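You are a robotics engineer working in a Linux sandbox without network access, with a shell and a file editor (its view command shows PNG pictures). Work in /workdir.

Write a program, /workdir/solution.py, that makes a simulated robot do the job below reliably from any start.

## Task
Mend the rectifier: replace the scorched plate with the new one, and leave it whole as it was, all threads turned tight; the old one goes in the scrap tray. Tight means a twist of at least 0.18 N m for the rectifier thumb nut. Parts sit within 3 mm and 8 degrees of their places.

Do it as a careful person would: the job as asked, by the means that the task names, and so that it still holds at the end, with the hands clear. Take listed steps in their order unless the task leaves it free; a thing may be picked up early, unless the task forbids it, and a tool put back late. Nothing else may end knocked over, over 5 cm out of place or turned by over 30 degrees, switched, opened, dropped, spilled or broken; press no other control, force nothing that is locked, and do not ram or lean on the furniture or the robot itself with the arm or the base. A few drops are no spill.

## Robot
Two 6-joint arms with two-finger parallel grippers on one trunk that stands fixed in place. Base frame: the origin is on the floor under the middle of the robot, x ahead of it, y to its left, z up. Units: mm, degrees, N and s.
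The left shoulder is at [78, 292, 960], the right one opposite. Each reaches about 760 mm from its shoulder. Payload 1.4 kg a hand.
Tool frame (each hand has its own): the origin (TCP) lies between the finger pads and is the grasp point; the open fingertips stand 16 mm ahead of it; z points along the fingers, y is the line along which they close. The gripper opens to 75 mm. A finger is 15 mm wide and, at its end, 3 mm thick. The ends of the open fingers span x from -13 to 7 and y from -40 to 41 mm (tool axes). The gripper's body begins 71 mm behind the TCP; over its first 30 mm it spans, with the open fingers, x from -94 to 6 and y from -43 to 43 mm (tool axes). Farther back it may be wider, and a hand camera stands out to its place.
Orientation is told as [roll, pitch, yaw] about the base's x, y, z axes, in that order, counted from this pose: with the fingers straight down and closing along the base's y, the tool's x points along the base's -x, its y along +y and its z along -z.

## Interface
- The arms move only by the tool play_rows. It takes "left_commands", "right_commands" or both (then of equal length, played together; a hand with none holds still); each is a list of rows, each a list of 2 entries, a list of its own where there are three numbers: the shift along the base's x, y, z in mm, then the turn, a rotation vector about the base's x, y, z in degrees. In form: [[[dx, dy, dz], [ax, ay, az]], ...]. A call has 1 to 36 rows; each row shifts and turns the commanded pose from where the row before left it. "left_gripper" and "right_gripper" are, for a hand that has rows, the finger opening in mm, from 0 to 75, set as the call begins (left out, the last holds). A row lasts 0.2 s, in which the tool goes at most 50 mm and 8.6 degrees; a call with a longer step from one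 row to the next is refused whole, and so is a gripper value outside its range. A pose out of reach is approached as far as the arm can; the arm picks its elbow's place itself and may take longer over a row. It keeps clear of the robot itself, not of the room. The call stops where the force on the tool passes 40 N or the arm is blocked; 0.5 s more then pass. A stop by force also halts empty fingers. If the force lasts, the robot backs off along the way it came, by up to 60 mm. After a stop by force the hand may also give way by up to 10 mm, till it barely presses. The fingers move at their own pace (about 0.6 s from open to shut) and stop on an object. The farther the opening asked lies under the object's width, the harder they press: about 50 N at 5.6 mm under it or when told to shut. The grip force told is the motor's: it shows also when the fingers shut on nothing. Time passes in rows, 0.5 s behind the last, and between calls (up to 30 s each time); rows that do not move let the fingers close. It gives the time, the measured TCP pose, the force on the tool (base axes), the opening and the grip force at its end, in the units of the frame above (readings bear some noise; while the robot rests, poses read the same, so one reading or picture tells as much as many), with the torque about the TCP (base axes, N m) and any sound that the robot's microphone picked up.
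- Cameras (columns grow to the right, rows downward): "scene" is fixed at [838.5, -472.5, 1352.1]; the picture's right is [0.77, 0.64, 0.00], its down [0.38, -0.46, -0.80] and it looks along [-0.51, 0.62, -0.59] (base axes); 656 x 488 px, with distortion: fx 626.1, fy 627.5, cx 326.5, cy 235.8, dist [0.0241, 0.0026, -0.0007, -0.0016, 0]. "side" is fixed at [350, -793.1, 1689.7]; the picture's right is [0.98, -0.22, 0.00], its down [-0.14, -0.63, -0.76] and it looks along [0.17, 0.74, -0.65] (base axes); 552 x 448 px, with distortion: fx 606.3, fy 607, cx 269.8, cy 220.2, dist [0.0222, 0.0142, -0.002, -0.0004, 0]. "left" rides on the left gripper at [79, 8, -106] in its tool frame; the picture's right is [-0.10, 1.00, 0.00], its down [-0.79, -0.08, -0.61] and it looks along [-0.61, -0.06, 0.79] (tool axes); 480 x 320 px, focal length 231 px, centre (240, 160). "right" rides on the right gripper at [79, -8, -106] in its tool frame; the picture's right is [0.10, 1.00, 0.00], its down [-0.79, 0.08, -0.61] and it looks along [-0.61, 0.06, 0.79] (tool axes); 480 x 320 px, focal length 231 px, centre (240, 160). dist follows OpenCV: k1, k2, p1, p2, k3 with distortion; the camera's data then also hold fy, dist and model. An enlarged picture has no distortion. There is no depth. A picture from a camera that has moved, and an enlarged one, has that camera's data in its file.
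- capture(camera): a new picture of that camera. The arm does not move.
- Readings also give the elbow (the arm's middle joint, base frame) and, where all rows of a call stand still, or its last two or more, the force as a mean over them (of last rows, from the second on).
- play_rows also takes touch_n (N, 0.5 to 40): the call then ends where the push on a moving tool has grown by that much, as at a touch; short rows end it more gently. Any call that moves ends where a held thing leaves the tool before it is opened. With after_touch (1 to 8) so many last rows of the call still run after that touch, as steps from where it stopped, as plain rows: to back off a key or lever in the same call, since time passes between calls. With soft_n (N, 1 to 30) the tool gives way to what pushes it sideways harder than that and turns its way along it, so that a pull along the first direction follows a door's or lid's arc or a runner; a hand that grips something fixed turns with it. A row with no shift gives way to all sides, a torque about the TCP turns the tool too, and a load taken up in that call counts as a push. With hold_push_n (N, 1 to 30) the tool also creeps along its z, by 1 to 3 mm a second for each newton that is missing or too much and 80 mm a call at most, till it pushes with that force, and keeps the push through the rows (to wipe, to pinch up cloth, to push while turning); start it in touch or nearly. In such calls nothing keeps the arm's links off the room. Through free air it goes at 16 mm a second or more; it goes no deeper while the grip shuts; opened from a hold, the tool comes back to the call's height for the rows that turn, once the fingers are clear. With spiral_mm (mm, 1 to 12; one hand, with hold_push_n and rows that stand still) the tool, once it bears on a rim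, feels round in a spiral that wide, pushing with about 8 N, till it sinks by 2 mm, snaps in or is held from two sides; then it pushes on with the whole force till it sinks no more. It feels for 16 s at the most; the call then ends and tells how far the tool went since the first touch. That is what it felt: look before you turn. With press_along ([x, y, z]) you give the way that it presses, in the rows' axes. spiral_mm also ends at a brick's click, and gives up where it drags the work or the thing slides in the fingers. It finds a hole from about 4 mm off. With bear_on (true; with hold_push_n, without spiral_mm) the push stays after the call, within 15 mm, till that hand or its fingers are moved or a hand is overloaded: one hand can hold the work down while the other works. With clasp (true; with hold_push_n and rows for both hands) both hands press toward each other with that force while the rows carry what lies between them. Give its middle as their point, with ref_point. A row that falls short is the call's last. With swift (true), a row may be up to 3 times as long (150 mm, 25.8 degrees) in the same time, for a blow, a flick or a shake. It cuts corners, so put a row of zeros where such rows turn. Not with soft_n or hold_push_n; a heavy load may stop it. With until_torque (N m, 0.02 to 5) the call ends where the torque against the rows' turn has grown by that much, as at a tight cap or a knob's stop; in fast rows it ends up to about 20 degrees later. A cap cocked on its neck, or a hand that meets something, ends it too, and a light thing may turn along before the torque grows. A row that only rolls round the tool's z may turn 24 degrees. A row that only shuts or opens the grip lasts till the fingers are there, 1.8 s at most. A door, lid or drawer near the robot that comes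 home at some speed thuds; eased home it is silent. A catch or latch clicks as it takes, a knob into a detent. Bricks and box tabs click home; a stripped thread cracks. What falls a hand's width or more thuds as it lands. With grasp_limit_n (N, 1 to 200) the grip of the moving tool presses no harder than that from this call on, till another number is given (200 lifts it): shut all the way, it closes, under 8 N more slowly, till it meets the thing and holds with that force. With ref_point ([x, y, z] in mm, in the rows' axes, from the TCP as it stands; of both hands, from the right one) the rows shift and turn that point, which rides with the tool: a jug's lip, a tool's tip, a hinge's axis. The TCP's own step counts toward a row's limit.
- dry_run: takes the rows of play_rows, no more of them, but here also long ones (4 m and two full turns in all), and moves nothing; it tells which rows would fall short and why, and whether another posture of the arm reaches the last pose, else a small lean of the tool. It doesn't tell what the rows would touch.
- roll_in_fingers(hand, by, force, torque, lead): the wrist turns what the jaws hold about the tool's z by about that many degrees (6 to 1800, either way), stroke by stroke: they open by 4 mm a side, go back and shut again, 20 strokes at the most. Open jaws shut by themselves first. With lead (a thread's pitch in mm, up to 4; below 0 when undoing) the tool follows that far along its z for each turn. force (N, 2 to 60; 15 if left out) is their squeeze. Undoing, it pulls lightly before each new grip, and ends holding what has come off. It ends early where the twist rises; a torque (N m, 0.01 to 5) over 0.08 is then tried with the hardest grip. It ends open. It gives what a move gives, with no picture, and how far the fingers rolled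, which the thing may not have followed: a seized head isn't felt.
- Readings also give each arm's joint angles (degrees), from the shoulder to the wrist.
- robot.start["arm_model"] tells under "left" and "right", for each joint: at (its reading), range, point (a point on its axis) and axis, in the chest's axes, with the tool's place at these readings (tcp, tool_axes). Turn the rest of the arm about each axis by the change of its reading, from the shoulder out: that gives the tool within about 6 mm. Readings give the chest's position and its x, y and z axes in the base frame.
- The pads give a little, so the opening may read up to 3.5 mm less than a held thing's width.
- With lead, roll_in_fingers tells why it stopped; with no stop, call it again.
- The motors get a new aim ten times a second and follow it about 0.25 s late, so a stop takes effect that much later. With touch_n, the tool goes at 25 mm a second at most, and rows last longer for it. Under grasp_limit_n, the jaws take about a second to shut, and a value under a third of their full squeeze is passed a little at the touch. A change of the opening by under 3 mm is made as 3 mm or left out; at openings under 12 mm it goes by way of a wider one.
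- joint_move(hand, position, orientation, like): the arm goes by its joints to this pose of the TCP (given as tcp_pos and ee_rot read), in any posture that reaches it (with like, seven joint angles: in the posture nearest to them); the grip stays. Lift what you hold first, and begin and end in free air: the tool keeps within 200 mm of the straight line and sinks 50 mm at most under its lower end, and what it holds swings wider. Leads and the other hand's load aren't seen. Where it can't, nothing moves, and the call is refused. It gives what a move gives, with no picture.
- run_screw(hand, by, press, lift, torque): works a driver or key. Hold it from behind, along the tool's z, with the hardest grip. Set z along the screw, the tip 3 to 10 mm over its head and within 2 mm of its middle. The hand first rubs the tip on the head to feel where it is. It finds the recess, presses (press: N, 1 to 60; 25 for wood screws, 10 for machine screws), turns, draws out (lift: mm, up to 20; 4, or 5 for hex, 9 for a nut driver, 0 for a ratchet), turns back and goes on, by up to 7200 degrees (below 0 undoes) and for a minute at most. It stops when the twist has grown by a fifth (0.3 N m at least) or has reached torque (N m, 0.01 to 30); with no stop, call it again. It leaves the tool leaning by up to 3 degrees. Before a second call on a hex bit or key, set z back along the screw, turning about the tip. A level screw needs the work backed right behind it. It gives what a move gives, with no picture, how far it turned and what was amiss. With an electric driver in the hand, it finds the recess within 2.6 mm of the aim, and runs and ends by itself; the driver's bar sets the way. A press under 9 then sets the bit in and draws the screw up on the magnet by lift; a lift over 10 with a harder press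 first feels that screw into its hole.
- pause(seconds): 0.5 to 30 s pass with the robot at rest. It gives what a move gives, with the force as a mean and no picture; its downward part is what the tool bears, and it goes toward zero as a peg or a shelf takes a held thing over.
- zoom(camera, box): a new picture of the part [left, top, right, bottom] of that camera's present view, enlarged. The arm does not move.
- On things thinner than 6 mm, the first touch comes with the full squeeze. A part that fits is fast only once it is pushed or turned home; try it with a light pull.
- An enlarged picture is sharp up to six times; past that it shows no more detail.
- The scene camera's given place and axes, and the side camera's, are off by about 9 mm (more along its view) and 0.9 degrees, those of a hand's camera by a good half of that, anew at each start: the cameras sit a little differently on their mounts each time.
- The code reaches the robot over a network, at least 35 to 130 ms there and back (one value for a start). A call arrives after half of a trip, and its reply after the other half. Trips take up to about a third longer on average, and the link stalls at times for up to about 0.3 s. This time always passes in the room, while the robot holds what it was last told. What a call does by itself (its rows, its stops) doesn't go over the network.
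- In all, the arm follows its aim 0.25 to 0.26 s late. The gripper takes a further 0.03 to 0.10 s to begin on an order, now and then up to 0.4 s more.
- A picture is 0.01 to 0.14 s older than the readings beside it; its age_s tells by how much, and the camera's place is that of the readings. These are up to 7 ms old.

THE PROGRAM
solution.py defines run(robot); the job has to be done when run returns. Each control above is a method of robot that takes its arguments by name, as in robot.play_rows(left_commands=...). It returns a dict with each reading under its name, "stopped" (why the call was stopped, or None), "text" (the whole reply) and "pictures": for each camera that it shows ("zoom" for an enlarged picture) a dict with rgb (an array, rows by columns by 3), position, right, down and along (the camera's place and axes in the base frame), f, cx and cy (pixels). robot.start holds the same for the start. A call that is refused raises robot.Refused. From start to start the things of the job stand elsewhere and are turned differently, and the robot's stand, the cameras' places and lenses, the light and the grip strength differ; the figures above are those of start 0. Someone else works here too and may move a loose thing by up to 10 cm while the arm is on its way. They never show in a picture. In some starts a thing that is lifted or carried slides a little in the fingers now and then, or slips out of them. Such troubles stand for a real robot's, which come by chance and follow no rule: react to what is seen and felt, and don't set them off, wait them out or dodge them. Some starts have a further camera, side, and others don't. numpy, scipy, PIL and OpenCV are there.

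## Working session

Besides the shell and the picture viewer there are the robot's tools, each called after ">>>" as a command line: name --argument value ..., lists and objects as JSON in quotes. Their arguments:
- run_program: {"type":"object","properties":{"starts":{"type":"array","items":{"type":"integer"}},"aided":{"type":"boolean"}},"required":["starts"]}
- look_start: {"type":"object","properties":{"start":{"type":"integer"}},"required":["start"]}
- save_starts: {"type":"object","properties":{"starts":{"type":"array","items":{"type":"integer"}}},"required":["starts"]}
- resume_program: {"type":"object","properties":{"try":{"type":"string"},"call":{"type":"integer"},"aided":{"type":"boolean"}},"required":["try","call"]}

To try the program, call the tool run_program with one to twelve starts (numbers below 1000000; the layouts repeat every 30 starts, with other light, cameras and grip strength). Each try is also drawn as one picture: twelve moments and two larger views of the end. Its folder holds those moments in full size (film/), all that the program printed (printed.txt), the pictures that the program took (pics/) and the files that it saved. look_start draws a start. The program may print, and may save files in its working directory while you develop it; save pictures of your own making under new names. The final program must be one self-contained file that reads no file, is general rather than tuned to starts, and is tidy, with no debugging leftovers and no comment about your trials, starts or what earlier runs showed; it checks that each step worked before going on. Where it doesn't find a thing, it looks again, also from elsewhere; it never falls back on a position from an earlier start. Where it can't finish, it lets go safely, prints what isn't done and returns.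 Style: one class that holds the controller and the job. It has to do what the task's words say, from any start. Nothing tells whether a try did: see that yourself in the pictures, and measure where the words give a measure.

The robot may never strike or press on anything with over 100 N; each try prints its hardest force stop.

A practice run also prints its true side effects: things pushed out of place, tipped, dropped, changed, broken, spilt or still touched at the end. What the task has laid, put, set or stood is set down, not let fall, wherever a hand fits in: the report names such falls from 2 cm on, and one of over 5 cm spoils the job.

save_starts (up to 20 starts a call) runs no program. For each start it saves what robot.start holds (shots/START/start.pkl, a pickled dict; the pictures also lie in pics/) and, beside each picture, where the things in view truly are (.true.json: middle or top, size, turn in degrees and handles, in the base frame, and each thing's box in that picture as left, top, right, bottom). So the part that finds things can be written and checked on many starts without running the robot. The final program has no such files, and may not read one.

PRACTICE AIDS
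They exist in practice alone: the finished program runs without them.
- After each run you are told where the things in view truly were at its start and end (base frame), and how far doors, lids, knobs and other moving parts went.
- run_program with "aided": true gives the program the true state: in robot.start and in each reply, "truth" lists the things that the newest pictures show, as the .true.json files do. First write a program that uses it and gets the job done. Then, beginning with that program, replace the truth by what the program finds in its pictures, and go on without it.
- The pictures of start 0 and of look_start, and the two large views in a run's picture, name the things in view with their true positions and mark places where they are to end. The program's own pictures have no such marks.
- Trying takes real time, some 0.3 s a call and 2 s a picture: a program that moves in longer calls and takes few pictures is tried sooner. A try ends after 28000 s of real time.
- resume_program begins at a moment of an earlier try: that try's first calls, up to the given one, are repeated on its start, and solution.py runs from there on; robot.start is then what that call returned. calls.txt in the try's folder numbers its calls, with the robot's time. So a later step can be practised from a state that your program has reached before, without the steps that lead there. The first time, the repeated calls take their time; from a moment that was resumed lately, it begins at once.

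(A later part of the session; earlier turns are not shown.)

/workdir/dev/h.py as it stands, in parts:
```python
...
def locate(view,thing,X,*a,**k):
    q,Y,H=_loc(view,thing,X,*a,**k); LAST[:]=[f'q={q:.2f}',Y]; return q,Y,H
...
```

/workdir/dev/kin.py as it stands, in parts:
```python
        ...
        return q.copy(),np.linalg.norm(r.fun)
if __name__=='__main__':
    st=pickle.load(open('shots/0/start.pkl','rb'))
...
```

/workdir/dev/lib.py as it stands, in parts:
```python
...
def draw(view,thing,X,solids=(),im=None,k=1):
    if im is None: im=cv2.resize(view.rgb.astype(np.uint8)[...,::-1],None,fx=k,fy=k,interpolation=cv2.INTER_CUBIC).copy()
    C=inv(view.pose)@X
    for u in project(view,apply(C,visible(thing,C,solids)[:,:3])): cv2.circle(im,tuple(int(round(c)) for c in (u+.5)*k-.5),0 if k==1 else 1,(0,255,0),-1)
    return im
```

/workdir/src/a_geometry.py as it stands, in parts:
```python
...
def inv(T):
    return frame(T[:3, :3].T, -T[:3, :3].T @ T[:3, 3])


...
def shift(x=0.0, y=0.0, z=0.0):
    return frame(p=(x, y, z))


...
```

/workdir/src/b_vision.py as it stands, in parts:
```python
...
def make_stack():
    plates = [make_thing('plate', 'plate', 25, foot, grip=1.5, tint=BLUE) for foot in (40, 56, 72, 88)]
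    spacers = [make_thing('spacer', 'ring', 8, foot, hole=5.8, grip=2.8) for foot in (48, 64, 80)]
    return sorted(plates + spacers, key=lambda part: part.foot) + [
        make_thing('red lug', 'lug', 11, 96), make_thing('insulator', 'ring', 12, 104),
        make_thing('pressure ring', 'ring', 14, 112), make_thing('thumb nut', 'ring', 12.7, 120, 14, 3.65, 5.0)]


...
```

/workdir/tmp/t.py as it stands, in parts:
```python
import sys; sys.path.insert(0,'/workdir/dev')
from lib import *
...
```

```bash
cd /workdir && for s in 0 8; do echo == $s; grep -v '^$' runs/023_start$s/printed.txt | cut -c1-150 | grep -A22 -m1 'bring red lug'; done; echo == 5;  grep -v '^$' runs/023_start5/printed.txt | cut -c1-150 | grep -e XX -e '!!' -e ' bring' -e 'find' -e recover -e tighten
```

```text
== 0
 143  312.2   bring red lug park
 143  312.2     take_off red lug
 145  315.6       stack [544.6 143.6 743.2] d [-0.5 -0.5  0.2] fix [ 0.2  0.2 -0.5] yaw -44.9 None q=0.94
 145  315.6       < see_on_stud view red lug -> S[ 0.   0.  96.2]y91 
 147  323.5       stack [545.4 144.8 743.7] d [0.8 1.2 0.6] fix [-0.3 -0.5  0.1] yaw -44.7 None q=0.87
 150  330.5       < settle S[13.5 -3.8 97.5]y91 1.5 -> None tip S[14.3 -4.1 99.4]y91 gap 70.6 F [-1.9, 1.0, -0.6] T 0.01
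 151  331.7       XX grasp red lug S[ 0.   0.  95.5]y91 RuntimeError('the fingers missed it') tip S[ 0.8 -6.  98.5]y91 gap 20.7 F [1.2, 0.3, 1.6] T 0.
 151  331.7     XX take_off red lug RuntimeError('the fingers missed it') tip S[ 0.8 -6.  98.5]y91 gap 20.7 F [1.2, 0.3, 1.6] T 0.04
red lug: the fingers missed it
 151  331.7     recover red lug
 152  332.9     XX recover red lug RuntimeError('a pose is out of reach') tip S[10.9 -1.2 98.7]y91 gap 70.8 F [0.7, -0.5, 0.0] T 0.01
red lug: a pose is out of reach
 152  332.9     recover red lug
 153  333.7     XX recover red lug RuntimeError('a pose is out of reach') tip S[10.8 -1.2 98.7]y91 gap 70.8 F [0.5, 0.3, 0.0] T 0.0
red lug: a pose is out of reach
 153  333.7     recover red lug
 154  334.6     XX recover red lug RuntimeError('a pose is out of reach') tip S[10.8 -1.2 98.7]y91 gap 70.8 F [0.5, -1.1, -0.5] T -0.03
red lug: a pose is out of reach
 154  334.6     recover red lug
 155  335.4     XX recover red lug RuntimeError('a pose is out of reach') tip S[10.8 -1.2 98.6]y91 gap 70.8 F [1.0, -0.3, 0.1] T 0.0
red lug: a pose is out of reach
 155  335.4     recover red lug
 156  336.2     XX recover red lug RuntimeError('a pose is out of reach') tip S[10.7 -1.3 98.6]y91 gap 70.8 F [1.3, 0.0, 0.1] T 0.04
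== 8
 144  323.7   bring red lug park
 144  323.7     take_off red lug
 146  327.4       stack [554.6 139.2 739.1] d [ 2.   2.4 -0.1] fix [-1.  -1.1 -0.8] yaw -45.6 (-1, 0, 1) q=0.93
 146  327.4       < see_on_stud view red lug -> S[ 0.   0.  97.5]y106 
 146  327.4     XX take_off red lug RuntimeError('a pose is out of reach') tip S[ -1.4 -42.1 136.8]y-2 gap 70.7 F [0.5, -3.7, -0.7] T -0.02
red lug: a pose is out of reach
 146  327.4     recover red lug
 149  334.7     pick_up red lug
 149  334.7       find red lug ()
 151  340.1         bench red lug 100 False S[51.5 36.8  0. ]y28 -> S[92.5 26.9  4.1]y-157 q=0.37
 152  340.1         bench red lug 100 False S[-90.3 -37.3   0. ]y28 -> S[-49.9 -34.7   2.9]y84 q=0.36
 153  340.1         bench red lug 100 False S[ 125.6 -105.     0. ]y28 -> S[131.  -25.2  -4.5]y75 q=0.34
 154  340.1         bench red lug 100 False S[ -16.2 -179.1    0. ]y28 -> S[ -35.  -102.5   -4.5]y31 q=0.33
 155  340.1         bench red lug 100 False S[-22.6 178.6   0. ]y28 -> S[  0.7 153.7   4.3]y139 q=0.45
 156  340.1         bench red lug 100 False S[-164.4  104.5    0. ]y28 -> S[-165.2  152.4   -2.9]y179 q=0.36
 158  350.5         bench red lug 100 False S[-52.4  60.6   0. ]y28 -> S[-80.3 130.1  -4.5]y141 q=0.38
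 159  350.5         bench red lug 100 False S[ 21.8 -81.2   0. ]y28 -> S[77.3  3.4  4.1]y20 q=0.53
 160  350.5         bench red lug 100 False S[ 89.5 134.7   0. ]y28 -> S[ 27.4 170.5   3.6]y-44 q=0.43
 161  350.5         bench red lug 100 False S[163.6  -7.1   0. ]y28 -> S[ 76.8 -26.9  -3.8]y-171 q=0.38
 162  350.5         bench red lug 100 False S[-126.5  202.4    0. ]y28 -> S[-111.3  171.7    4.1]y-23 q=0.43
 163  350.5         bench red lug 100 False S[ 15.4 276.5   0. ]y28 -> S[ 53.4 383.1   4. ]y131 q=0.33
 165  360.5         bench red lug 100 False S[28.5 24.3  0. ]y28 -> S[88.1 20.8  6.2]y-172 q=0.47
 166  360.5         bench red lug 100 False S[-113.3  -49.8    0. ]y28 -> S[-38.4 -38.5  -3.8]y72 q=0.38
== 5
   1    4.2   find_stack 
  13   24.3   find new plate
  16   27.4   find scrap tray
  31   52.2   bring thumb nut park
  96  235.7   bring pressure ring park
 112  261.5   bring insulator park
 127  286.0   bring red lug park
 141  311.5   bring plate park
 155  338.2   bring spacer park
 170  364.1   bring scorched plate scrap
 185  393.6   bring new plate put_on
 204  429.0   bring spacer put_on
 223  466.9   bring plate put_on
 242  503.3   bring red lug put_on
 261  541.2     XX put_on red lug RuntimeError('it does not sit right') tip S[ -2.8 -12.4 112. ]y0 gap 70.7 F [0.2, -0.2, -1.4] T -0.05
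 261  541.2     recover red lug
 283  583.9   bring insulator put_on
 285  591.8       find insulator (([433.5  43.9 741.9],10))
 296  602.9       find insulator (([433.5  43.9 741.9],10),([433.5  48.8 740.1],10))
 308  614.0       find insulator (([433.5  43.9 741.9],10),([433.5  48.8 740.1],10),([432.9  49.2 740.7],10))
 320  625.3       find insulator (([433.5  43.9 741.9],10),([433.5  48.8 740.1],10),([432.9  49.2 740.7],10),([432.7  49.4 740.7],10))
 350  648.8       find insulator (([433.5  43.9 741.9],10),([433.5  48.8 740.1],10),([432.9  49.2 740.7],10),([432.7  49.4 740.7],10))
 392  672.1       XX find insulator (([433.5  43.9 741.9],10),([433.5  48.8 740.1],10),([432.9  49.2 740.7],10),([432.7  49.4 740.7],10)) RuntimeError
 392  672.1     XX pick_up insulator RuntimeError('the insulator was not found') tip S[  53.8 -116.3  160.9]y24 gap 46.1 F [-1.2, 1.4, -0.7] T 0.0
 392  672.1     recover insulator
 395  676.8       find insulator ()
 405  690.4       find insulator (([433.   43.6 740.5],10))
 418  704.7       find insulator (([433.   43.6 740.5],10),([432.9  43.5 740.5],10))
 429  715.7       find insulator (([433.   43.6 740.5],10),([432.9  43.5 740.5],10),([433.   49.4 740. ],10))
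 463  746.8       XX grasp insulator S[-144.2   -9.3    2.8]y0 RuntimeError('the fingers missed it') tip S[-143.    -6.3    9.3]y0 gap 20.2 F [-0.5, 0
 463  746.8     XX pick_up insulator RuntimeError('the fingers missed it') tip S[-143.    -6.3    9.3]y0 gap 20.2 F [-0.5, 0.7, 4.8] T 0.02
 463  746.8     recover insulator
 468  756.0       find insulator (([372.8 235.8 741.6],10))
 485  776.7       XX grasp insulator S[-131.8   -7.5    2.9]y0 RuntimeError('the fingers missed it') tip S[-131.    -5.     9.3]y0 gap 20.2 F [-1.2, 1
 485  776.7     XX pick_up insulator RuntimeError('the fingers missed it') tip S[-131.    -5.     9.3]y0 gap 20.2 F [-1.2, 1.7, 7.9] T 0.0
 485  776.7     recover insulator
 490  785.1       find insulator (([382.8 228.3 741.6],10))
 501  795.1       find insulator (([382.8 228.3 741.6],10),([396.8 216.6 732.1],10))
 515  805.9       find insulator (([382.8 228.3 741.6],10),([396.8 216.6 732.1],10),([431.6  48.2 741.3],10))
 535  840.7   bring pressure ring put_on
 551  867.8   bring thumb nut put_on
 573  910.6   !! play_rows stopped in row 12 (left hand): the torque grew by the amount asked; the commanded pose is now the measured one []
 575  916.0   !! play_rows stopped in row 7 (left hand): the torque grew by the amount asked; the commanded pose is now the measured one []
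 577  920.9   !! play_rows stopped in row 8 (left hand): the torque grew by the amount asked; the commanded pose is now the measured one []
 589  956.9   !! play_rows stopped in row 7 (left hand): the torque grew by the amount asked; the commanded pose is now the measured one []
 591  961.2   !! play_rows stopped in row 7 (left hand): the torque grew by the amount asked; the commanded pose is now the measured one []
 596  975.7   !! play_rows stopped in row 7 (left hand): the torque grew by the amount asked; the commanded pose is now the measured one []
 598  980.3   !! play_rows stopped in row 8 (left hand): the torque grew by the amount asked; the commanded pose is now the measured one []
 600  984.6   !! play_rows stopped in row 7 (left hand): the torque grew by the amount asked; the commanded pose is now the measured one []
 605  998.9   !! play_rows stopped in row 7 (left hand): the torque grew by the amount asked; the commanded pose is now the measured one []
 607 1003.3   !! play_rows stopped in row 7 (left hand): the torque grew by the amount asked; the commanded pose is now the measured one []
 613 1014.4   !! play_rows stopped in row 7 (left hand): the torque grew by the amount asked; the commanded pose is now the measured one []
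 615 1019.0   !! play_rows stopped in row 8 (left hand): the torque grew by the amount asked; the commanded pose is now the measured one []
 617 1023.3   !! play_rows stopped in row 7 (left hand): the torque grew by the amount asked; the commanded pose is now the measured one []
 620 1031.4   !! play_rows stopped in row 16 (left hand): the torque grew by the amount asked; the commanded pose is now the measured one []
 622 1039.1   !! play_rows stopped in row 15 (left hand): the torque grew by the amount asked; the commanded pose is now the measured one []
 624 1044.7   !! play_rows stopped in row 7 (left hand): the torque grew by the amount asked; the commanded pose is now the measured one []
 627 1050.3   !! play_rows stopped in row 8 (left hand): the torque grew by the amount asked; the commanded pose is now the measured one []
 629 1054.9   !! play_rows stopped in row 8 (left hand): the torque grew by the amount asked; the commanded pose is now the measured one []
 631 1059.3   !! play_rows stopped in row 7 (left hand): the torque grew by the amount asked; the commanded pose is now the measured one []
 634 1064.7   !! play_rows stopped in row 7 (left hand): the torque grew by the amount asked; the commanded pose is now the measured one []
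 636 1069.3   !! play_rows stopped in row 8 (left hand): the torque grew by the amount asked; the commanded pose is now the measured one []
 644 1090.0   !! play_rows stopped in row 12 (left hand): the torque grew by the amount asked; the commanded pose is now the measured one []
 646 1095.9   !! play_rows stopped in row 7 (left hand): the torque grew by the amount asked; the commanded pose is now the measured one []
 648 1101.1   !! play_rows stopped in row 6 (left hand): the torque grew by the amount asked; the commanded pose is now the measured one []
 654 1112.3   !! play_rows stopped in row 7 (left hand): the torque grew by the amount asked; the commanded pose is now the measured one []
 656 1116.8   !! play_rows stopped in row 8 (left hand): the torque grew by the amount asked; the commanded pose is now the measured one []
 658 1121.4   !! play_rows stopped in row 8 (left hand): the torque grew by the amount asked; the commanded pose is now the measured one []
 664 1132.8   !! play_rows stopped in row 7 (left hand): the torque grew by the amount asked; the commanded pose is now the measured one []
 666 1137.1   !! play_rows stopped in row 6 (left hand): the torque grew by the amount asked; the commanded pose is now the measured one []
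 670 1145.6   !! play_rows stopped in row 7 (left hand): the torque grew by the amount asked; the commanded pose is now the measured one []
 673 1151.2   !! play_rows stopped in row 7 (left hand): the torque grew by the amount asked; the commanded pose is now the measured one []
 675 1155.8   !! play_rows stopped in row 8 (left hand): the torque grew by the amount asked; the commanded pose is now the measured one []
 677 1160.2   !! play_rows stopped in row 7 (left hand): the torque grew by the amount asked; the commanded pose is now the measured one []
 684 1183.5   !! play_rows stopped in row 7 (left hand): the torque grew by the amount asked; the commanded pose is now the measured one []
 687 1189.4   !! play_rows stopped in row 7 (left hand): the torque grew by the amount asked; the commanded pose is now the measured one []
 689 1193.6   !! play_rows stopped in row 6 (left hand): the torque grew by the amount asked; the commanded pose is now the measured one []
 690 1195.9   tighten 121.6 44.2
 711 1232.7   < tighten  -> False 
 724 1276.2   !! play_rows stopped in row 15 (left hand): the torque grew by the amount asked; the commanded pose is now the measured one []
 725 1279.7   tighten 120.6 44.2
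 732 1290.5   < tighten  -> True 
```

```bash
cd /workdir && for s in 0 8; do echo == $s; grep -v '^$' runs/023_start$s/printed.txt | cut -c1-150 | awk '$1<=146' | grep -v -e '< lower' -e '< settle' -e way_to_grip -e '< release' -e stroke -e comes_off -e 'view thumb' | tail -n 62 | head -75; done
```

```text
== 0
   9   18.3   stack [552.4 144.9 731.7] d [-0.8  0.   0.9] fix [ 0.1  0.1 -0. ] yaw -42.3 None q=0.68
  11   21.8   stack [549.9 142.5 735.2] d [-2.5 -2.5  3.5] fix [ 1.6  3.2 -0.6] yaw -44.0 None q=0.90
  11   21.8   find new plate
  13   24.7     bench new plate 100 False S[41.8 32.7  0. ]y26 -> S[33.1 16.   7.5]y89 q=0.37
  14   24.7     bench new plate 100 True S[-101.8  -37.9    0. ]y26 -> S[-150.5   -2.    16.2]y90 q=0.64
  14   24.7   find scrap tray
  16   28.4     bench scrap tray 100 False S[42.8 32.6  0. ]y26 -> S[154.1  10.2   4.3]y101 q=0.36
  17   28.4     bench scrap tray 100 False S[-100.8  -38.     0. ]y26 -> S[-43.2  58.4   4. ]y94 q=0.07
  18   28.4     bench scrap tray 100 True S[ 113.4 -111.     0. ]y26 -> S[155.7 -54.5   5.9]y91 q=0.56
  18   28.4   free_spot 30 50 ()
  20   32.1   < free_spot  -> S[  -4. -104.    0.]y0 
  21   35.1   calibrate_fingers 
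  25   37.0   < calibrate_fingers  -> True 
  27   40.5   stack [548.3 143.3 741.8] d [ 0.1 -0.2  3.5] fix [ 1.6  0.6 -1. ] yaw -45.7 None q=0.79
  29   44.7   stack [547.7 145.  742.4] d [-0.5  1.6  0.6] fix [-0.1 -0.4  0.6] yaw -44.3 None q=0.96
  31   49.8   stack [546.4 144.7 742.4] d [-1.3 -0.3 -0. ] fix [0.9 0.4 0.2] yaw -44.3 None q=0.89
  31   49.8 take_apart 
  31   49.8   bring thumb nut park
  31   49.8     take_off thumb nut
  31   49.8       unscrew 
  33   52.5         stack [545.4 142.3 742.6] d [-1.1 -2.4  0.2] fix [ 0.4  1.  -0.1] yaw -44.9 None q=0.93
  33   52.5         < nut_arc  -> (-83.0,47.0) 
  35   55.9         stack [545.4 142.8 742.1] d [ 0.   0.5 -0.5] fix [ 0.1 -0.1 -0.2] yaw -44.7 None q=0.90
  51   99.2         stack [544.9 143.9 742.9] d [-0.5  1.1  0.8] fix [ 0.2 -0.4  0.2] yaw -44.5 None q=0.90
  63  133.7         stack [544.6 144.1 743. ] d [-0.2  0.1  0.1] fix [ 0.1 -0.   0.1] yaw -44.6 None q=0.90
  70  158.4         stack [544.2 144.  743.3] d [-0.4 -0.1  0.2] fix [0.1 0.1 0.5] yaw -44.6 None q=0.90
  79  186.6         stack [543.8 144.2 743.6] d [-0.4  0.2  0.3] fix [ 0.1 -0.1  0.8] yaw -44.6 None q=0.89
  95  226.7         stack [544.1 144.6 743.8] d [0.2 0.4 0.2] fix [-0.2 -0.2  0.6] yaw -44.6 None q=0.89
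 104  250.0       < lift_off  -> None tip S[  0.2  -2.3 152.9]y92 gap 24.6 F [0.7, -0.3, -0.6] T -0.03
 104  250.0     park thumb nut
 104  250.0       free_spot 17.7 25.7
 106  254.8       < free_spot  -> S[ -12. -104.    0.]y0 
 107  254.8       load [ 1.2 -0.3  0.9] [ 0.2 -0.8  0. ] q=0.74
 111  261.1       bench thumb nut 12 True S[ -13.2 -102.9    0.7]y-0 -> S[ -14.4 -101.8    1.4]y-0 q=0.76
 111  261.1   bring pressure ring park
 111  261.1     take_off pressure ring
 113  264.8       stack [544.4 144.4 743.8] d [ 0.3 -0.2 -0. ] fix [-0.1  0.1  0.8] yaw -44.8 None q=0.93
 113  264.8       < see_on_stud view pressure ring -> S[  0.    0.  112.6]y-0 
 115  267.3       stack [544.8 144.1 743.4] d [ 0.4 -0.3 -0.4] fix [-0.1  0.1  0.6] yaw -44.9 None q=0.93
 119  274.9       < grasp pressure ring S[  0.    0.  111.5]y0 -> None tip S[ -5.9   0.2 108.2]y0 gap 26.9 F [-1.3, -0.3, -0.9] T -0.01
 120  277.8       < lift_off  -> None tip S[ -6.3   0.6 139.8]y0 gap 26.9 F [3.3, -0.1, 0.4] T -0.05
 120  277.8     park pressure ring
 120  277.8       free_spot 19 27.0
 122  280.8       < free_spot  -> S[-84. -80.   0.]y0 
 123  280.8       load [ 2.1 -0.2  6.8] [ 0.1 -0.8 -0. ] q=0.83
 127  286.8       bench pressure ring 12 True S[-86.3 -78.7   7.7]y-0 -> S[-87. -78.   1.]y-0 q=0.86
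 127  286.8   bring insulator park
 127  286.8     take_off insulator
 129  290.4       stack [544.7 144.  743.3] d [-0.  -0.1 -0.1] fix [0.1 0.  0.4] yaw -45.0 None q=0.94
 129  290.4       < see_on_stud view insulator -> S[  0.    0.  105.4]y0 
 131  293.1       stack [545.1 144.1 743. ] d [ 0.4  0.1 -0.3] fix [-0.2 -0.   0.2] yaw -44.8 None q=0.94
 135  301.0       < grasp insulator S[  0.    0.  103.5]y-0 -> None tip S[ -3.    0.4 105.8]y-0 gap 22.7 F [-0.2, 0.1, 0.4] T -0.02
 136  303.8       < lift_off  -> None tip S[ -2.4   0.7 150.1]y-0 gap 22.7 F [2.3, -0.7, 0.3] T 0.02
 136  303.8     park insulator
 136  303.8       free_spot 17 25.0
 138  306.3       < free_spot  -> S[  36. -104.    0.]y0 
 139  306.3       load [-1.9 -0.1  0.4] [ 0.1  0.  -0. ] q=0.76
 143  312.2       bench insulator 12 True S[  35.7 -101.9    1.5]y-0 -> S[  32.3 -100.7    4.7]y-0 q=0.70
 143  312.2   bring red lug park
 143  312.2     take_off red lug
 145  315.6       stack [544.6 143.6 743.2] d [-0.5 -0.5  0.2] fix [ 0.2  0.2 -0.5] yaw -44.9 None q=0.94
 145  315.6       < see_on_stud view red lug -> S[ 0.   0.  96.2]y91 
== 8
  11   21.4   stack [551.7 135.5 738. ] d [ 0.   0.1 -0.1] fix [ 0.2  0.6 -0.3] yaw -46.5 (-1, 0, 1) q=0.90
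  11   21.4   find new plate
  13   24.5     bench new plate 100 False S[49.8 35.6  0. ]y28 -> S[86.8 50.5 24.5]y90 q=0.37
  14   24.5     bench new plate 100 True S[-91.5 -39.5   0. ]y28 -> S[-147.8   -6.9   15.9]y90 q=0.63
  14   24.5   find scrap tray
  16   28.4     bench scrap tray 100 True S[51.3 35.8  0. ]y28 -> S[175.6  19.    0.6]y85 q=0.50
  16   28.4   free_spot 30 50 ()
  18   31.3   < free_spot  -> S[  -4. -104.    0.]y0 
  19   34.3   calibrate_fingers 
  23   36.3   < calibrate_fingers  -> True 
  25   40.0   stack [552.1 135.6 740. ] d [-0.  -0.2  0.2] fix [0.  0.5 0.2] yaw -46.7 (-1, 0, 1) q=0.89
  27   44.4   stack [551.6 135.8 740.7] d [-0.5  0.2  0.6] fix [ 0.3 -0.6 -0. ] yaw -46.1 (-1, 0, 1) q=0.94
  29   49.7   stack [552.  136.4 740.5] d [ 0.4  0.6 -0.2] fix [-0.5 -0.4  0.2] yaw -45.8 (-1, 0, 1) q=0.90
  29   49.7 take_apart 
  29   49.7   bring thumb nut park
  29   49.7     take_off thumb nut
  29   49.7       unscrew 
  31   52.4         stack [552.4 136.6 740.1] d [ 0.3  0.2 -0.3] fix [-0.1 -0.1 -0.4] yaw -45.8 (-1, 0, 1) q=0.91
  31   52.4         < nut_arc  -> (-73.3,36.7) 
  33   55.6         stack [552.5 136.8 740.2] d [0.1 0.2 0.1] fix [-0.1 -0.1  0.1] yaw -45.8 (-1, 0, 1) q=0.88
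  49   97.7         stack [552.9 136.6 739.7] d [ 0.4 -0.2 -0.5] fix [-0.2  0.1  0.2] yaw -45.8 (-1, 0, 1) q=0.89
  56  121.8         stack [552.9 136.7 739.7] d [0.  0.1 0. ] fix [-0.  -0.   0.1] yaw -45.8 (-1, 0, 1) q=0.89
  66  151.2         stack [552.9 136.7 739.7] d [ 0.1 -0.  -0. ] fix [-0.   0.1  0. ] yaw -45.8 (-1, 0, 1) q=0.89
  76  181.2         stack [552.8 136.8 740. ] d [-0.2  0.1  0.3] fix [-0.   0.   0.9] yaw -45.9 (-1, 0, 1) q=0.89
  89  214.3         stack [552.4 136.9 740.3] d [-0.3  0.1  0.2] fix [ 0.1 -0.   0.6] yaw -46.0 (-1, 0, 1) q=0.89
  98  241.3         stack [552.5 137.  740.4] d [0.1 0.1 0.2] fix [-0.1 -0.   0.5] yaw -46.0 (-1, 0, 1) q=0.90
 105  260.7       < lift_off  -> None tip S[  0.2  -3.8 156. ]y82 gap 24.8 F [-5.0, 1.9, -1.7] T 0.01
 105  260.7     park thumb nut
 105  260.7       free_spot 17.7 25.7
 107  265.2       < free_spot  -> S[ -20. -104.    0.]y0 
 108  265.2       load [-0.2 -0.3  0.7] [-0.6 -0.4  0. ] q=0.75
 112  271.7       bench thumb nut 12 True S[ -19.6 -103.9    0.9]y-0 -> S[ -20.3 -104.     1.6]y-0 q=0.74
 112  271.7   bring pressure ring park
 112  271.7     take_off pressure ring
 114  275.4       stack [552.1 136.9 740.2] d [-0.4 -0.1 -0.2] fix [0.3 0.  0.4] yaw -46.1 (-1, 0, 1) q=0.91
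 114  275.4       < see_on_stud view pressure ring -> S[  0.    0.  113.1]y-0 
 116  278.1       stack [552.3 136.7 739.9] d [ 0.2 -0.2 -0.3] fix [-0.1  0.1  0.3] yaw -46.0 (-1, 0, 1) q=0.91
 120  286.1       < grasp pressure ring S[  0.    0.  111.5]y-0 -> None tip S[ -2.6   1.3 116.9]y-0 gap 26.6 F [0.9, -0.2, 1.2] T 0.04
 121  288.8       < lift_off  -> None tip S[ -3.6  -0.7 151.3]y-0 gap 26.6 F [-0.4, 0.6, -1.6] T -0.01
 121  288.8     park pressure ring
 121  288.8       free_spot 19 27.0
 123  291.4       < free_spot  -> S[-84. -80.   0.]y0 
 124  291.4       load [-1.4 -0.1 -3. ] [-0.1  0.4  0. ] q=0.83
 128  297.5       bench pressure ring 12 True S[-87.3 -80.9  -0.2]y-0 -> S[-87.9 -80.4   0.3]y-0 q=0.84
 128  297.5   bring insulator park
 128  297.5     take_off insulator
 130  301.2       stack [552.2 136.8 739.7] d [-0.2  0.  -0.2] fix [ 0.1 -0.1  0.2] yaw -46.0 (-1, 0, 1) q=0.92
 130  301.2       < see_on_stud view insulator -> S[  0.    0.  104.6]y0 
 132  304.0       stack [552.6 136.9 739.2] d [ 0.4  0.1 -0.5] fix [-0.2 -0.2  0.1] yaw -45.9 (-1, 0, 1) q=0.87
 136  312.2       < grasp insulator S[  0.    0.  103.5]y-0 -> None tip S[ -2.7   0.5 107.1]y-0 gap 22.9 F [-1.2, -0.7, 0.3] T -0.01
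 137  315.1       < lift_off  -> None tip S[ -4.2  -0.7 150. ]y-0 gap 22.9 F [-0.6, 0.1, 0.6] T 0.04
 137  315.1     park insulator
 137  315.1       free_spot 17 25.0
 139  317.6       < free_spot  -> S[  28. -104.    0.]y0 
 140  317.6       load [-1.4  0.  -0.1] [ 5.6 -1.6 -0. ] q=0.82
 144  323.7       bench insulator 12 True S[  25.5 -104.6    1.4]y-0 -> S[  22.6 -104.5    4.3]y-0 q=0.65
 144  323.7   bring red lug park
 144  323.7     take_off red lug
 146  327.4       stack [554.6 139.2 739.1] d [ 2.   2.4 -0.1] fix [-1.  -1.1 -0.8] yaw -45.6 (-1, 0, 1) q=0.93
 146  327.4       < see_on_stud view red lug -> S[ 0.   0.  97.5]y106 
 146  327.4     XX take_off red lug RuntimeError('a pose is out of reach') tip S[ -1.4 -42.1 136.8]y-2 gap 70.7 F [0.5, -3.7, -0.7] T -0.02
 146  327.4     recover red lug
```

```bash
cd /workdir && cat > dev/vm.py <<'E'
import sys,pickle,glob; sys.path.insert(0,'/workdir/dev')
from lib import *
def load(run,n):
    d=pickle.load(open(f'/workdir/runs/{run}/v/{n:04d}.pkl','rb')); d['view']=SimpleNamespace(rgb=cv2.imdecode(d['jpg'],1).astype(np.float32),f=d['f'],centre=d['centre'],pose=d['pose']); return SimpleNamespace(**d)
def montage(ims,out,cols=3,w=520):
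    ims=[cv2.resize(np.uint8(i),(w,w*i.shape[0]//i.shape[1]),interpolation=cv2.INTER_AREA) for i in ims]; h=max(i.shape[0] for i in ims)
    M=np.zeros((h*((len(ims)+cols-1)//cols),w*cols,3),np.uint8)
    for k,i in enumerate(ims): M[k//cols*h:k//cols*h+i.shape[0],k%cols*w:k%cols*w+w]=i
    cv2.imwrite(out,M[...,::-1])
if __name__=='__main__':
    ims=[]
    for a in sys.argv[1:]:
        run,ns=a.split(':')
        for n in ns.split(','):
            d=load(run,int(n)); im=np.uint8(d.view.rgb).copy(); cv2.putText(im,f'{run[-7:]} {n}',(5,25),0,0.9,(255,0,0),2); ims.append(im); print(run,n,im.shape,d.q.round(1))
    montage(ims,'/workdir/tmp/m.png',3 if len(ims)>4 else 2,520 if len(ims)>4 else 720)
E
cat dev/lib.py; ls runs/023_start0/v | head -8; grep -v '^$' runs/023_start0/printed.txt | head -8; python dev/vm.py 023_start0:3,5,145 023_start8:146 023_start3:259 023_start5:285
```

```text
import glob,json,pickle,time
exec(compile(''.join(open(f).read() for f in sorted(glob.glob('/workdir/src/[a-z]_*.py'))),'/workdir/tmp/all.py','exec')); open('/workdir/tmp/all.py','w').write(''.join(open(f).read() for f in sorted(glob.glob('/workdir/src/[a-z]_*.py'))))
np.set_printoptions(precision=1,suppress=True,linewidth=200)
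def truth(i): return {t['name']:t for f in glob.glob(f'/workdir/shots/{i}/pics/*.true.json') for t in json.load(open(f))['things']}
def start(i): return pickle.load(open(f'/workdir/shots/{i}/start.pkl','rb'))
def draw(view,thing,X,solids=(),im=None,k=1):
    if im is None: im=cv2.resize(view.rgb.astype(np.uint8)[...,::-1],None,fx=k,fy=k,interpolation=cv2.INTER_CUBIC).copy()
    C=inv(view.pose)@X
    for u in project(view,apply(C,visible(thing,C,solids)[:,:3])): cv2.circle(im,tuple(int(round(c)) for c in (u+.5)*k-.5),0 if k==1 else 1,(0,255,0),-1)
    return im
0004.pkl
0005.pkl
0007.pkl
0009.pkl
0011.pkl
0013.pkl
0014.pkl
0016.pkl
   0    0.0 prepare 
   1    4.2   find_stack 
   5    7.9     stack [549.  146.4 733.2] d [ 3.1 10.6  0.7] fix [-0. -0. -0.] yaw -41.9 (-1, 0, 1) q=0.95
   7   13.1   stack [553.2 144.9 730.8] d [ 4.2 -1.4 -2.4] fix [0.  0.1 0. ] yaw -41.8 (-1, 0, 1) q=0.93
   9   18.3   stack [552.4 144.9 731.7] d [-0.8  0.   0.9] fix [ 0.1  0.1 -0. ] yaw -42.3 None q=0.68
  11   21.8   stack [549.9 142.5 735.2] d [-2.5 -2.5  3.5] fix [ 1.6  3.2 -0.6] yaw -44.0 None q=0.90
  11   21.8   find new plate
  13   24.7     bench new plate 100 False S[41.8 32.7  0. ]y26 -> S[33.1 16.   7.5]y89 q=0.37Traceback (most recent call last):
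  File "/workdir/dev/vm.py", line 15, in <module>
    d=load(run,int(n)); im=np.uint8(d.view.rgb).copy(); cv2.putText(im,f'{run[-7:]} {n}',(5,25),0,0.9,(255,0,0),2); ims.append(im); print(run,n,im.shape,d.q.round(1))
  File "/workdir/dev/vm.py", line 4, in load
    d=pickle.load(open(f'/workdir/runs/{run}/v/{n:04d}.pkl','rb')); d['view']=SimpleNamespace(rgb=cv2.imdecode(d['jpg'],1).astype(np.float32),f=d['f'],centre=d['centre'],pose=d['pose']); return SimpleNamespace(**d)
                  ~~~~^^^^^^^^^^^^^^^^^^^^^^^^^^^^^^^^^^^^^^^^^^^
FileNotFoundError: [Errno 2] No such file or directory: '/workdir/runs/023_start0/v/0003.pkl'
```

```bash
cd /workdir && python dev/vm.py 023_start0:9,11,145 023_start8:146 023_start3:259 023_start5:285
```

```text
023_start0 9 (320, 480, 3) [ 14.2  49.3  45.1  70.6  72.9 -45.8]
023_start0 11 (320, 480, 3) [ 16.   45.4  55.9  59.7  80.8 -19.8]
023_start0 145 (320, 480, 3) [ 17.8  46.7  55.8  58.3  79.  -22.3]
023_start8 146 (320, 480, 3) [ 20.2  50.9  50.8  63.7  78.  -26.2]
023_start3 259 (320, 480, 3) [ 12.7  27.9  95.1  38.8  79.8 -29.1]
023_start5 285 (320, 480, 3) [34.4 41.5 94.1 25.2 90.5  3.4]
```

View /workdir/tmp/m.png

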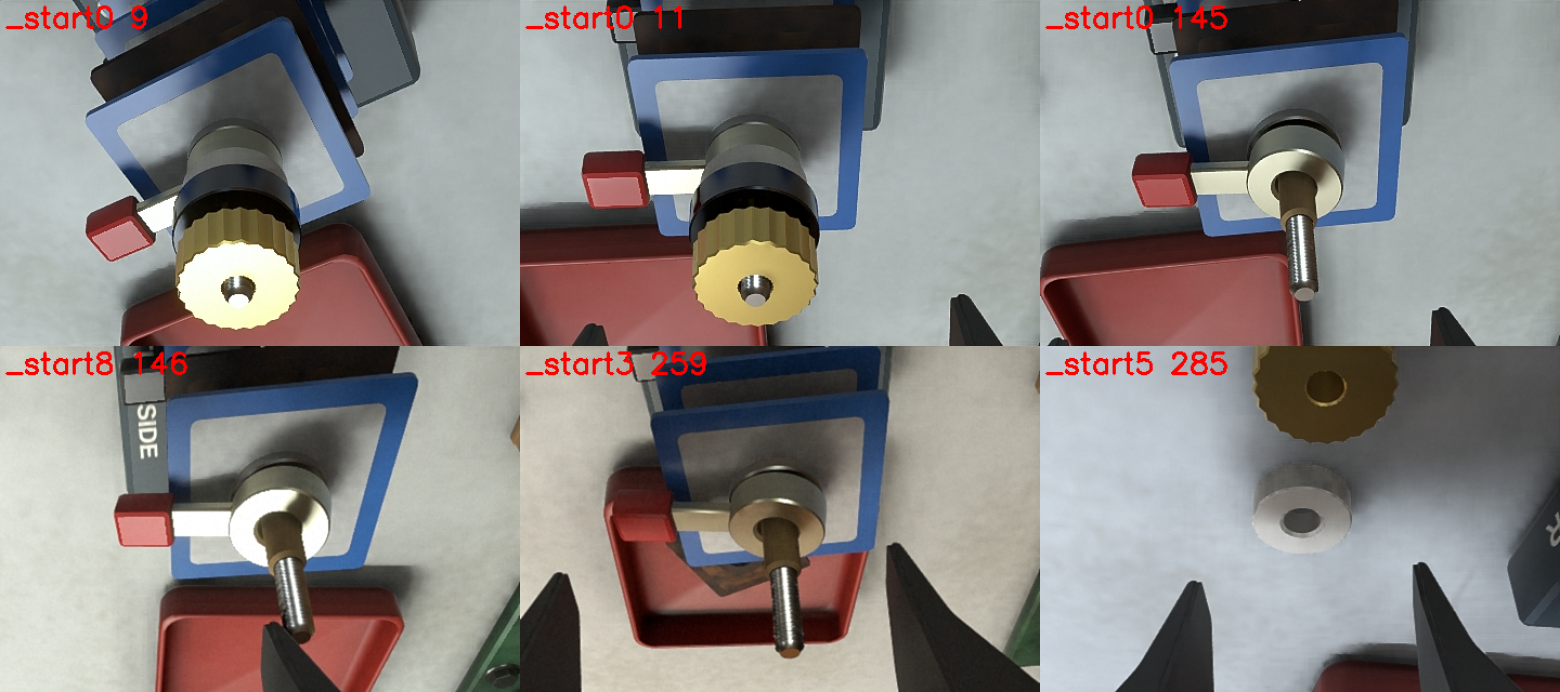

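```bash
cd /workdir && cat > dev/st.py <<'E'
import re,sys,numpy as np
np.set_printoptions(precision=1,suppress=True,linewidth=200)
for run in sys.argv[1:]:
    E=[]
    for l in open(f'/workdir/runs/{run}/printed.txt'):
        if '< settle' in l:
            a,b=[np.array(x.split(),float) for x in re.findall(r'S\[([^\]]*)\]',l)]; E.append(b-a)
    E=np.array(E); print(run,len(E),'mean',E.mean(0),'sd',E.std(0),'worst',E[np.argsort(-np.linalg.norm(E,axis=1))[:6]].tolist().__repr__().replace('0000000000','')[:0],*E[np.argsort(-np.linalg.norm(E,axis=1))[:6]])
E
python dev/st.py 023_start0 023_start8 023_start3 023_start5; grep -v '^$' runs/023_start0/printed.txt | cut -c1-150 | sed -n '/ 113 /,/ 121 /p'; sed -n 112,122p runs/023_start0/calls.txt; grep -n "" dev/x5.py | head -5 >/dev/null
```

```text
023_start0 11 mean [0.3 0.2 0.7] sd [1.1 0.7 2.8] worst  [1.6 1.2 6.7] [-2.5 -1.4 -5.5] [1.4 1.1 3. ] [ 0.8 -0.3  1.9] [ 0.4 -0.4 -1.7] [0.9 0.  1.1]
023_start8 7 mean [0.2 0.3 0.4] sd [0.9 0.5 2. ] worst  [1.4 1.4 3.2] [0.1 0.1 2.6] [-1.2  0.1 -2.3] [-0.6 -0.1 -2.2] [1.5 0.1 1.5] [-0.1  0.6 -0.5]
023_start3 29 mean [-0.1 -0.1  0.1] sd [0.7 0.6 0.7] worst  [-2.4  0.5  0.3] [-0.3 -0.7 -1.8] [-0.4 -0.9  1.3] [-1.4  0.5 -0.4] [ 0.5 -1.4  0. ] [-0.1  0.5  1.3]
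023_start5 34 mean [-0.1 -0.1 -0.1] sd [1.1 0.9 1.4] worst  [3.9 2.7 3.9] [-2.8 -3.5 -3.9] [-0.9  0.4  3.4] [-1.1 -1.2 -2.5] [-0.9 -0.5 -2. ] [1.5 0.2 1.4]
 113  264.8       stack [544.4 144.4 743.8] d [ 0.3 -0.2 -0. ] fix [-0.1  0.1  0.8] yaw -44.8 None q=0.93
 113  264.8       < see_on_stud view pressure ring -> S[  0.    0.  112.6]y-0 
 115  267.3       stack [544.8 144.1 743.4] d [ 0.4 -0.3 -0.4] fix [-0.1  0.1  0.6] yaw -44.9 None q=0.93
 118  273.9       < settle S[ -4.   -0.  113.5]y0 1.5 -> None tip S[ -6.5  -1.4 108. ]y0 gap 50.7 F [0.6, 1.6, -0.6] T -0.02
 119  274.9       < grasp pressure ring S[  0.    0.  111.5]y0 -> None tip S[ -5.9   0.2 108.2]y0 gap 26.9 F [-1.3, -0.3, -0.9] T -0.01
 120  277.8       < lift_off  -> None tip S[ -6.3   0.6 139.8]y0 gap 26.9 F [3.3, -0.1, 0.4] T -0.05
 120  277.8     park pressure ring
 120  277.8       free_spot 19 27.0
 122  280.8       < free_spot  -> S[-84. -80.   0.]y0 
 123  280.8       load [ 2.1 -0.2  6.8] [ 0.1 -0.8 -0. ] q=0.83
 125  285.2       < release  -> None tip S[-92.5 -78.1   3. ]y-0 gap 49.8 F [-0.2, 0.1, -0.4] T 0.02
 127  286.8       bench pressure ring 12 True S[-86.3 -78.7   7.7]y-0 -> S[-87. -78.   1.]y-0 q=0.86
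 127  286.8   bring insulator park
 127  286.8     take_off insulator
 129  290.4       stack [544.7 144.  743.3] d [-0.  -0.1 -0.1] fix [0.1 0.  0.4] yaw -45.0 None q=0.94
 129  290.4       < see_on_stud view insulator -> S[  0.    0.  105.4]y0 
 131  293.1       stack [545.1 144.1 743. ] d [ 0.4  0.1 -0.3] fix [-0.2 -0.   0.2] yaw -44.8 None q=0.94
 134  300.0       < settle S[ -4.    0.  105.5]y-0 1.5 -> None tip S[ -3.6   0.1 105.8]y-0 gap 45.9 F [-1.1, 0.3, 0.0] T -0.02
 135  301.0       < grasp insulator S[  0.    0.  103.5]y-0 -> None tip S[ -3.    0.4 105.8]y-0 gap 22.7 F [-0.2, 0.1, 0.4] T -0.02
 136  303.8       < lift_off  -> None tip S[ -2.4   0.7 150.1]y-0 gap 22.7 F [2.3, -0.7, 0.3] T 0.02
 136  303.8     park insulator
 136  303.8       free_spot 17 25.0
 138  306.3       < free_spot  -> S[  36. -104.    0.]y0 
 139  306.3       load [-1.9 -0.1  0.4] [ 0.1  0.  -0. ] q=0.76
 141  310.6       < release  -> None tip S[  33.7 -101.8    3.2]y-0 gap 45.6 F [-0.6, 0.8, -0.1] T -0.01
 143  312.2       bench insulator 12 True S[  35.7 -101.9    1.5]y-0 -> S[  32.3 -100.7    4.7]y-0 q=0.70
 143  312.2   bring red lug park
 143  312.2     take_off red lug
 145  315.6       stack [544.6 143.6 743.2] d [-0.5 -0.5  0.2] fix [ 0.2  0.2 -0.5] yaw -44.9 None q=0.94
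 145  315.6       < see_on_stud view red lug -> S[ 0.   0.  96.2]y91 
 147  323.5       stack [545.4 144.8 743.7] d [0.8 1.2 0.6] fix [-0.3 -0.5  0.1] yaw -44.7 None q=0.87
 150  330.5       < settle S[13.5 -3.8 97.5]y91 1.5 -> None tip S[14.3 -4.1 99.4]y91 gap 70.6 F [-1.9, 1.0, -0.6] T 0.01
 151  331.7       XX grasp red lug S[ 0.   0.  95.5]y91 RuntimeError('the fingers missed it') tip S[ 0.8 -6.  98.5]y91 gap 20.7 F [1.2, 0.3, 1.6] T 0.
 151  331.7     XX take_off red lug RuntimeError('the fingers missed it') tip S[ 0.8 -6.  98.5]y91 gap 20.7 F [1.2, 0.3, 1.6] T 0.04
red lug: the fingers missed it
 151  331.7     recover red lug
 152  332.9     XX recover red lug RuntimeError('a pose is out of reach') tip S[10.9 -1.2 98.7]y91 gap 70.8 F [0.7, -0.5, 0.0] T 0.01
red lug: a pose is out of reach
 152  332.9     recover red lug
 153  333.7     XX recover red lug RuntimeError('a pose is out of reach') tip S[10.8 -1.2 98.7]y91 gap 70.8 F [0.5, 0.3, 0.0] T 0.0
red lug: a pose is out of reach
 153  333.7     recover red lug
 154  334.6     XX recover red lug RuntimeError('a pose is out of reach') tip S[10.8 -1.2 98.7]y91 gap 70.8 F [0.5, -1.1, -0.5] T -0.03
red lug: a pose is out of reach
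 154  334.6     recover red lug
 155  335.4     XX recover red lug RuntimeError('a pose is out of reach') tip S[10.8 -1.2 98.6]y91 gap 70.8 F [1.0, -0.3, 0.1] T 0.0
red lug: a pose is out of reach
 155  335.4     recover red lug
 156  336.2     XX recover red lug RuntimeError('a pose is out of reach') tip S[10.7 -1.3 98.6]y91 gap 70.8 F [1.3, 0.0, 0.1] T 0.04
red lug: a pose is out of reach
 156  336.2     recover red lug
 157  337.0     XX recover red lug RuntimeError('a pose is out of reach') tip S[10.7 -1.3 98.6]y91 gap 70.8 F [0.7, -1.4, 0.1] T -0.01
red lug: a pose is out of reach
 157  337.0   XX bring red lug park RuntimeError('the red lug could not be brought to its place') tip S[10.7 -1.3 98.6]y91 gap 70.8 F [0.7, -1.4, 0.1]
 157  337.0 XX take_apart  RuntimeError('the red lug could not be brought to its place') tip S[10.7 -1.3 98.6]y91 gap 70.8 F [0.7, -1.4, 0.1] T -0.01
Stopped: the red lug could not be brought to its place. Not done: take apart, scrap old plate, fit new plate, put together, screw on, withdraw
 157  337.0 END
112 264.8 s play_rows
113 264.8 s zoom
114 267.3 s play_rows
115 267.4 s zoom
116 269.5 s play_rows
117 271.7 s play_rows
118 273.9 s play_rows
119 274.9 s play_rows
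120 277.8 s play_rows
121 280.8 s play_rows
122 280.9 s zoom
```

```bash
cd /workdir && grep -h ' bench ' runs/023_start*/printed.txt | grep -e insulator -e spacer | grep -v ' 100 False' | cut -c1-140 | head -60; python dev/vm.py 023_start5:127,285,462,484 023_start3:127,170
```

```text
 143  312.2       bench insulator 12 True S[  35.7 -101.9    1.5]y-0 -> S[  32.3 -100.7    4.7]y-0 q=0.70
 127  281.4       bench insulator 12 True S[  35.  -103.8    2. ]y-0 -> S[  33.  -103.1    3.4]y-0 q=0.60
 170  355.7       bench spacer 12 True S[-112.8 -106.3    0.5]y-0 -> S[-113.  -107.1    0.5]y-0 q=0.64
 207  429.8       bench spacer 25 True S[-113.5 -107.7    1.1]y0 -> S[-112.9 -107.6   -0.1]y-0 q=0.70
 328  658.1       bench insulator 25 True S[  33.5 -103.1    3.5]y0 -> S[  35.3 -103.9    1.5]y0 q=0.71
 127  286.0       bench insulator 12 True S[  34.3 -102.3    2.1]y0 -> S[  33.5 -101.5    2.4]y0 q=0.58
 170  364.1       bench spacer 12 True S[ 74.2 -78.    1.8]y0 -> S[ 73.5 -76.2   2. ]y0 q=0.67
 206  437.7       bench spacer 25 True S[ 73.6 -74.3   2.7]y0 -> S[ 74.3 -75.6   0.6]y-0 q=0.64
 285  591.8       bench insulator 25 False S[  34.8 -101.3    3.1]y15 -> S[  34.3 -101.1    2. ]y15 q=0.49
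 294  599.1         bench insulator 100 True S[ 111.1 -114.     0. ]y24 -> S[ 31.4 -97.9   1.3]y24 q=0.86
 296  602.9       bench insulator 25 False S[ 31.4 -97.9   1.3]y15 -> S[  34.2 -101.9    2.2]y15 q=0.53
 306  610.1         bench insulator 100 True S[ -35.  -179.4    0. ]y24 -> S[ 30.6 -97.9   1.9]y24 q=0.88
 308  614.0       bench insulator 25 False S[ 30.6 -97.9   1.9]y15 -> S[  32.8 -102.2    3.1]y15 q=0.56
 318  621.4         bench insulator 100 True S[ -34.4 -180.8    0. ]y24 -> S[ 30.4 -98.    2. ]y24 q=0.92
 320  625.3       bench insulator 25 False S[ 30.4 -98.    2. ]y15 -> S[  34.8 -102.     1.8]y15 q=0.54
 346  641.5         bench insulator 100 True S[-125.   -44.9    0. ]y24 -> S[-145.3   -0.4   -6.9]y24 q=0.62
 348  645.9       bench insulator 25 True S[-145.3   -0.4   -6.9]y0 -> S[-144.5   -8.3    3. ]y-0 q=0.59
 350  648.8       bench insulator 25 False S[-144.5   -8.3    3. ]y0 -> S[-144.3   -8.8    2.2]y0 q=0.51
 399  679.6         bench insulator 100 True S[ 110.3 -112.2    0. ]y24 -> S[ 30.8 -99.3   1.8]y24 q=0.85
 401  683.9       bench insulator 25 True S[ 30.8 -99.3   1.8]y15 -> S[  34.6 -102.1    1.9]y15 q=0.58
 403  687.1       bench insulator 25 True S[  34.6 -102.1    1.9]y0 -> S[  34.7 -101.9    1.8]y-0 q=0.57
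 405  690.4       bench insulator 25 False S[  34.7 -101.9    1.8]y15 -> S[  34.3 -101.2    1.4]y15 q=0.41
 414  697.7         bench insulator 100 True S[ 111.3 -113.6    0. ]y24 -> S[ 29.5 -97.9   2.7]y24 q=0.86
 416  701.4       bench insulator 25 True S[ 29.5 -97.9   2.7]y15 -> S[  34.7 -102.1    1.7]y15 q=0.60
 418  704.7       bench insulator 25 False S[  34.7 -102.1    1.7]y0 -> S[  34.6 -102.2    1.8]y0 q=0.51
 427  712.0         bench insulator 100 True S[ 110.8 -114.6    0. ]y24 -> S[ 30.6 -97.8   1.3]y24 q=0.86
 429  715.7       bench insulator 25 False S[ 30.6 -97.8   1.3]y15 -> S[  34.6 -101.5    1.7]y15 q=0.54
 455  731.9         bench insulator 100 True S[-124.  -45.    0.]y24 -> S[-145.6   -0.4   -6.8]y24 q=0.61
 457  736.2       bench insulator 25 True S[-145.6   -0.4   -6.8]y0 -> S[-144.4   -8.5    3. ]y0 q=0.61
 459  739.3       bench insulator 25 True S[-144.4   -8.5    3. ]y0 -> S[-144.2   -9.3    2.8]y0 q=0.57
 468  756.0       bench insulator 25 False S[-144.2   -9.3    2.8]y0 -> S[-132.2   -6.1    2.7]y0 q=0.54
 477  762.4         bench insulator 100 True S[-105.3  -34.9    0. ]y24 -> S[-133.3    1.2   -6.9]y24 q=0.61
 479  765.6       bench insulator 25 True S[-133.3    1.2   -6.9]y0 -> S[-132.4   -6.7    3.4]y0 q=0.58
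 481  768.7       bench insulator 25 True S[-132.4   -6.7    3.4]y0 -> S[-131.8   -7.5    2.9]y0 q=0.56
 490  785.1       bench insulator 25 False S[-131.8   -7.5    2.9]y0 -> S[-114.6  -11.8    3.9]y-0 q=0.52
 499  791.8         bench insulator 100 True S[-104.2  -35.2    0. ]y24 -> S[-113.7   -5.8   -6.7]y24 q=0.58
 501  795.1       bench insulator 25 False S[-113.7   -5.8   -6.7]y0 -> S[-108.8   -8.2    3.4]y-0 q=0.55
 513  801.8         bench insulator 100 True S[ -38.4 -181.4    0. ]y24 -> S[ 30.5 -99.6   2.6]y24 q=0.85
 515  805.9       bench insulator 25 False S[ 30.5 -99.6   2.6]y15 -> S[  31.8 -102.1    3.3]y15 q=0.40
 517  809.6         bench insulator 100 True S[105.2 -83.5   0. ]y24 -> S[ 36.5 -99.5   0.1]y24 q=0.83
 519  813.3       bench insulator 25 True S[ 36.5 -99.5   0.1]y15 -> S[  30.8 -100.3    4.2]y15 q=0.60
 144  323.7       bench insulator 12 True S[  25.5 -104.6    1.4]y-0 -> S[  22.6 -104.5    4.3]y-0 q=0.65
023_start5 127 (320, 480, 3) [ 33.9  41.7  94.7  24.1  85.5 -10.4]
023_start5 285 (320, 480, 3) [34.4 41.5 94.1 25.2 90.5  3.4]Traceback (most recent call last):
  File "/workdir/dev/vm.py", line 15, in <module>
    d=load(run,int(n)); im=np.uint8(d.view.rgb).copy(); cv2.putText(im,f'{run[-7:]} {n}',(5,25),0,0.9,(255,0,0),2); ims.append(im); print(run,n,im.shape,d.q.round(1))
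  File "/workdir/dev/vm.py", line 4, in load
    d=pickle.load(open(f'/workdir/runs/{run}/v/{n:04d}.pkl','rb')); d['view']=SimpleNamespace(rgb=cv2.imdecode(d['jpg'],1).astype(np.float32),f=d['f'],centre=d['centre'],pose=d['pose']); return SimpleNamespace(**d)
                  ~~~~^^^^^^^^^^^^^^^^^^^^^^^^^^^^^^^^^^^^^^^^^^^
FileNotFoundError: [Errno 2] No such file or directory: '/workdir/runs/023_start5/v/0462.pkl'
```

```bash
cd /workdir && cat > tmp/t2.py <<'E'
import sys; sys.path.insert(0,'/workdir/dev')
from vm import *
S=make_stack(); ins=S[-3]; ims=[]
for run,n in [('023_start5',127),('023_start5',285),('023_start5',294),('023_start5',457),('023_start3',127),('023_start0',143)]:
    d=load(run,n); g=d.X@shift(z=-5)
    q,X,_=locate(d.view,ins,g,100 if d.half>100 else 25,(20,4,.02),(-6,0,6)); print(run,n,d.half,round(q,2),(inv(d.stud)@X)[:3,3],[ (t['centre']) for t in d.truth if t['name']=='stack insulator'],X[:3,3])
    ims.append(draw(d.view,ins,X,k=2)[...,::-1])
montage(ims,'tmp/m.png',3,640)
E
python tmp/t2.py
```

```text
023_start5 127 30 0.58 [  33.5 -101.5    2.4] [[431.0, 45.0, 744.0]] [433.5  43.9 741.9]
023_start5 285 43 0.49 [  34.3 -101.1    2. ] [[431.0, 45.0, 744.0]] [433.2  44.4 740.8]
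023_start5 294 118 0.86 [ 33.4 -97.9  -0.5] [[431.0, 45.0, 744.0]] [434.9  47.3 738.3]
023_start5 457 43 0.61 [-144.4   -8.5    3. ] [[431.0, 45.0, 744.0]] [373.1 236.5 741.8]
023_start3 127 30 0.58 [  32.8 -103.1    3.7] [[429.0, 111.0, 744.0]] [424.8 112.  743.6]
023_start0 143 30 0.7 [  32.2 -100.7    4.8] [[502.0, 43.0, 744.0]] [496.9  50.  747.8]
```

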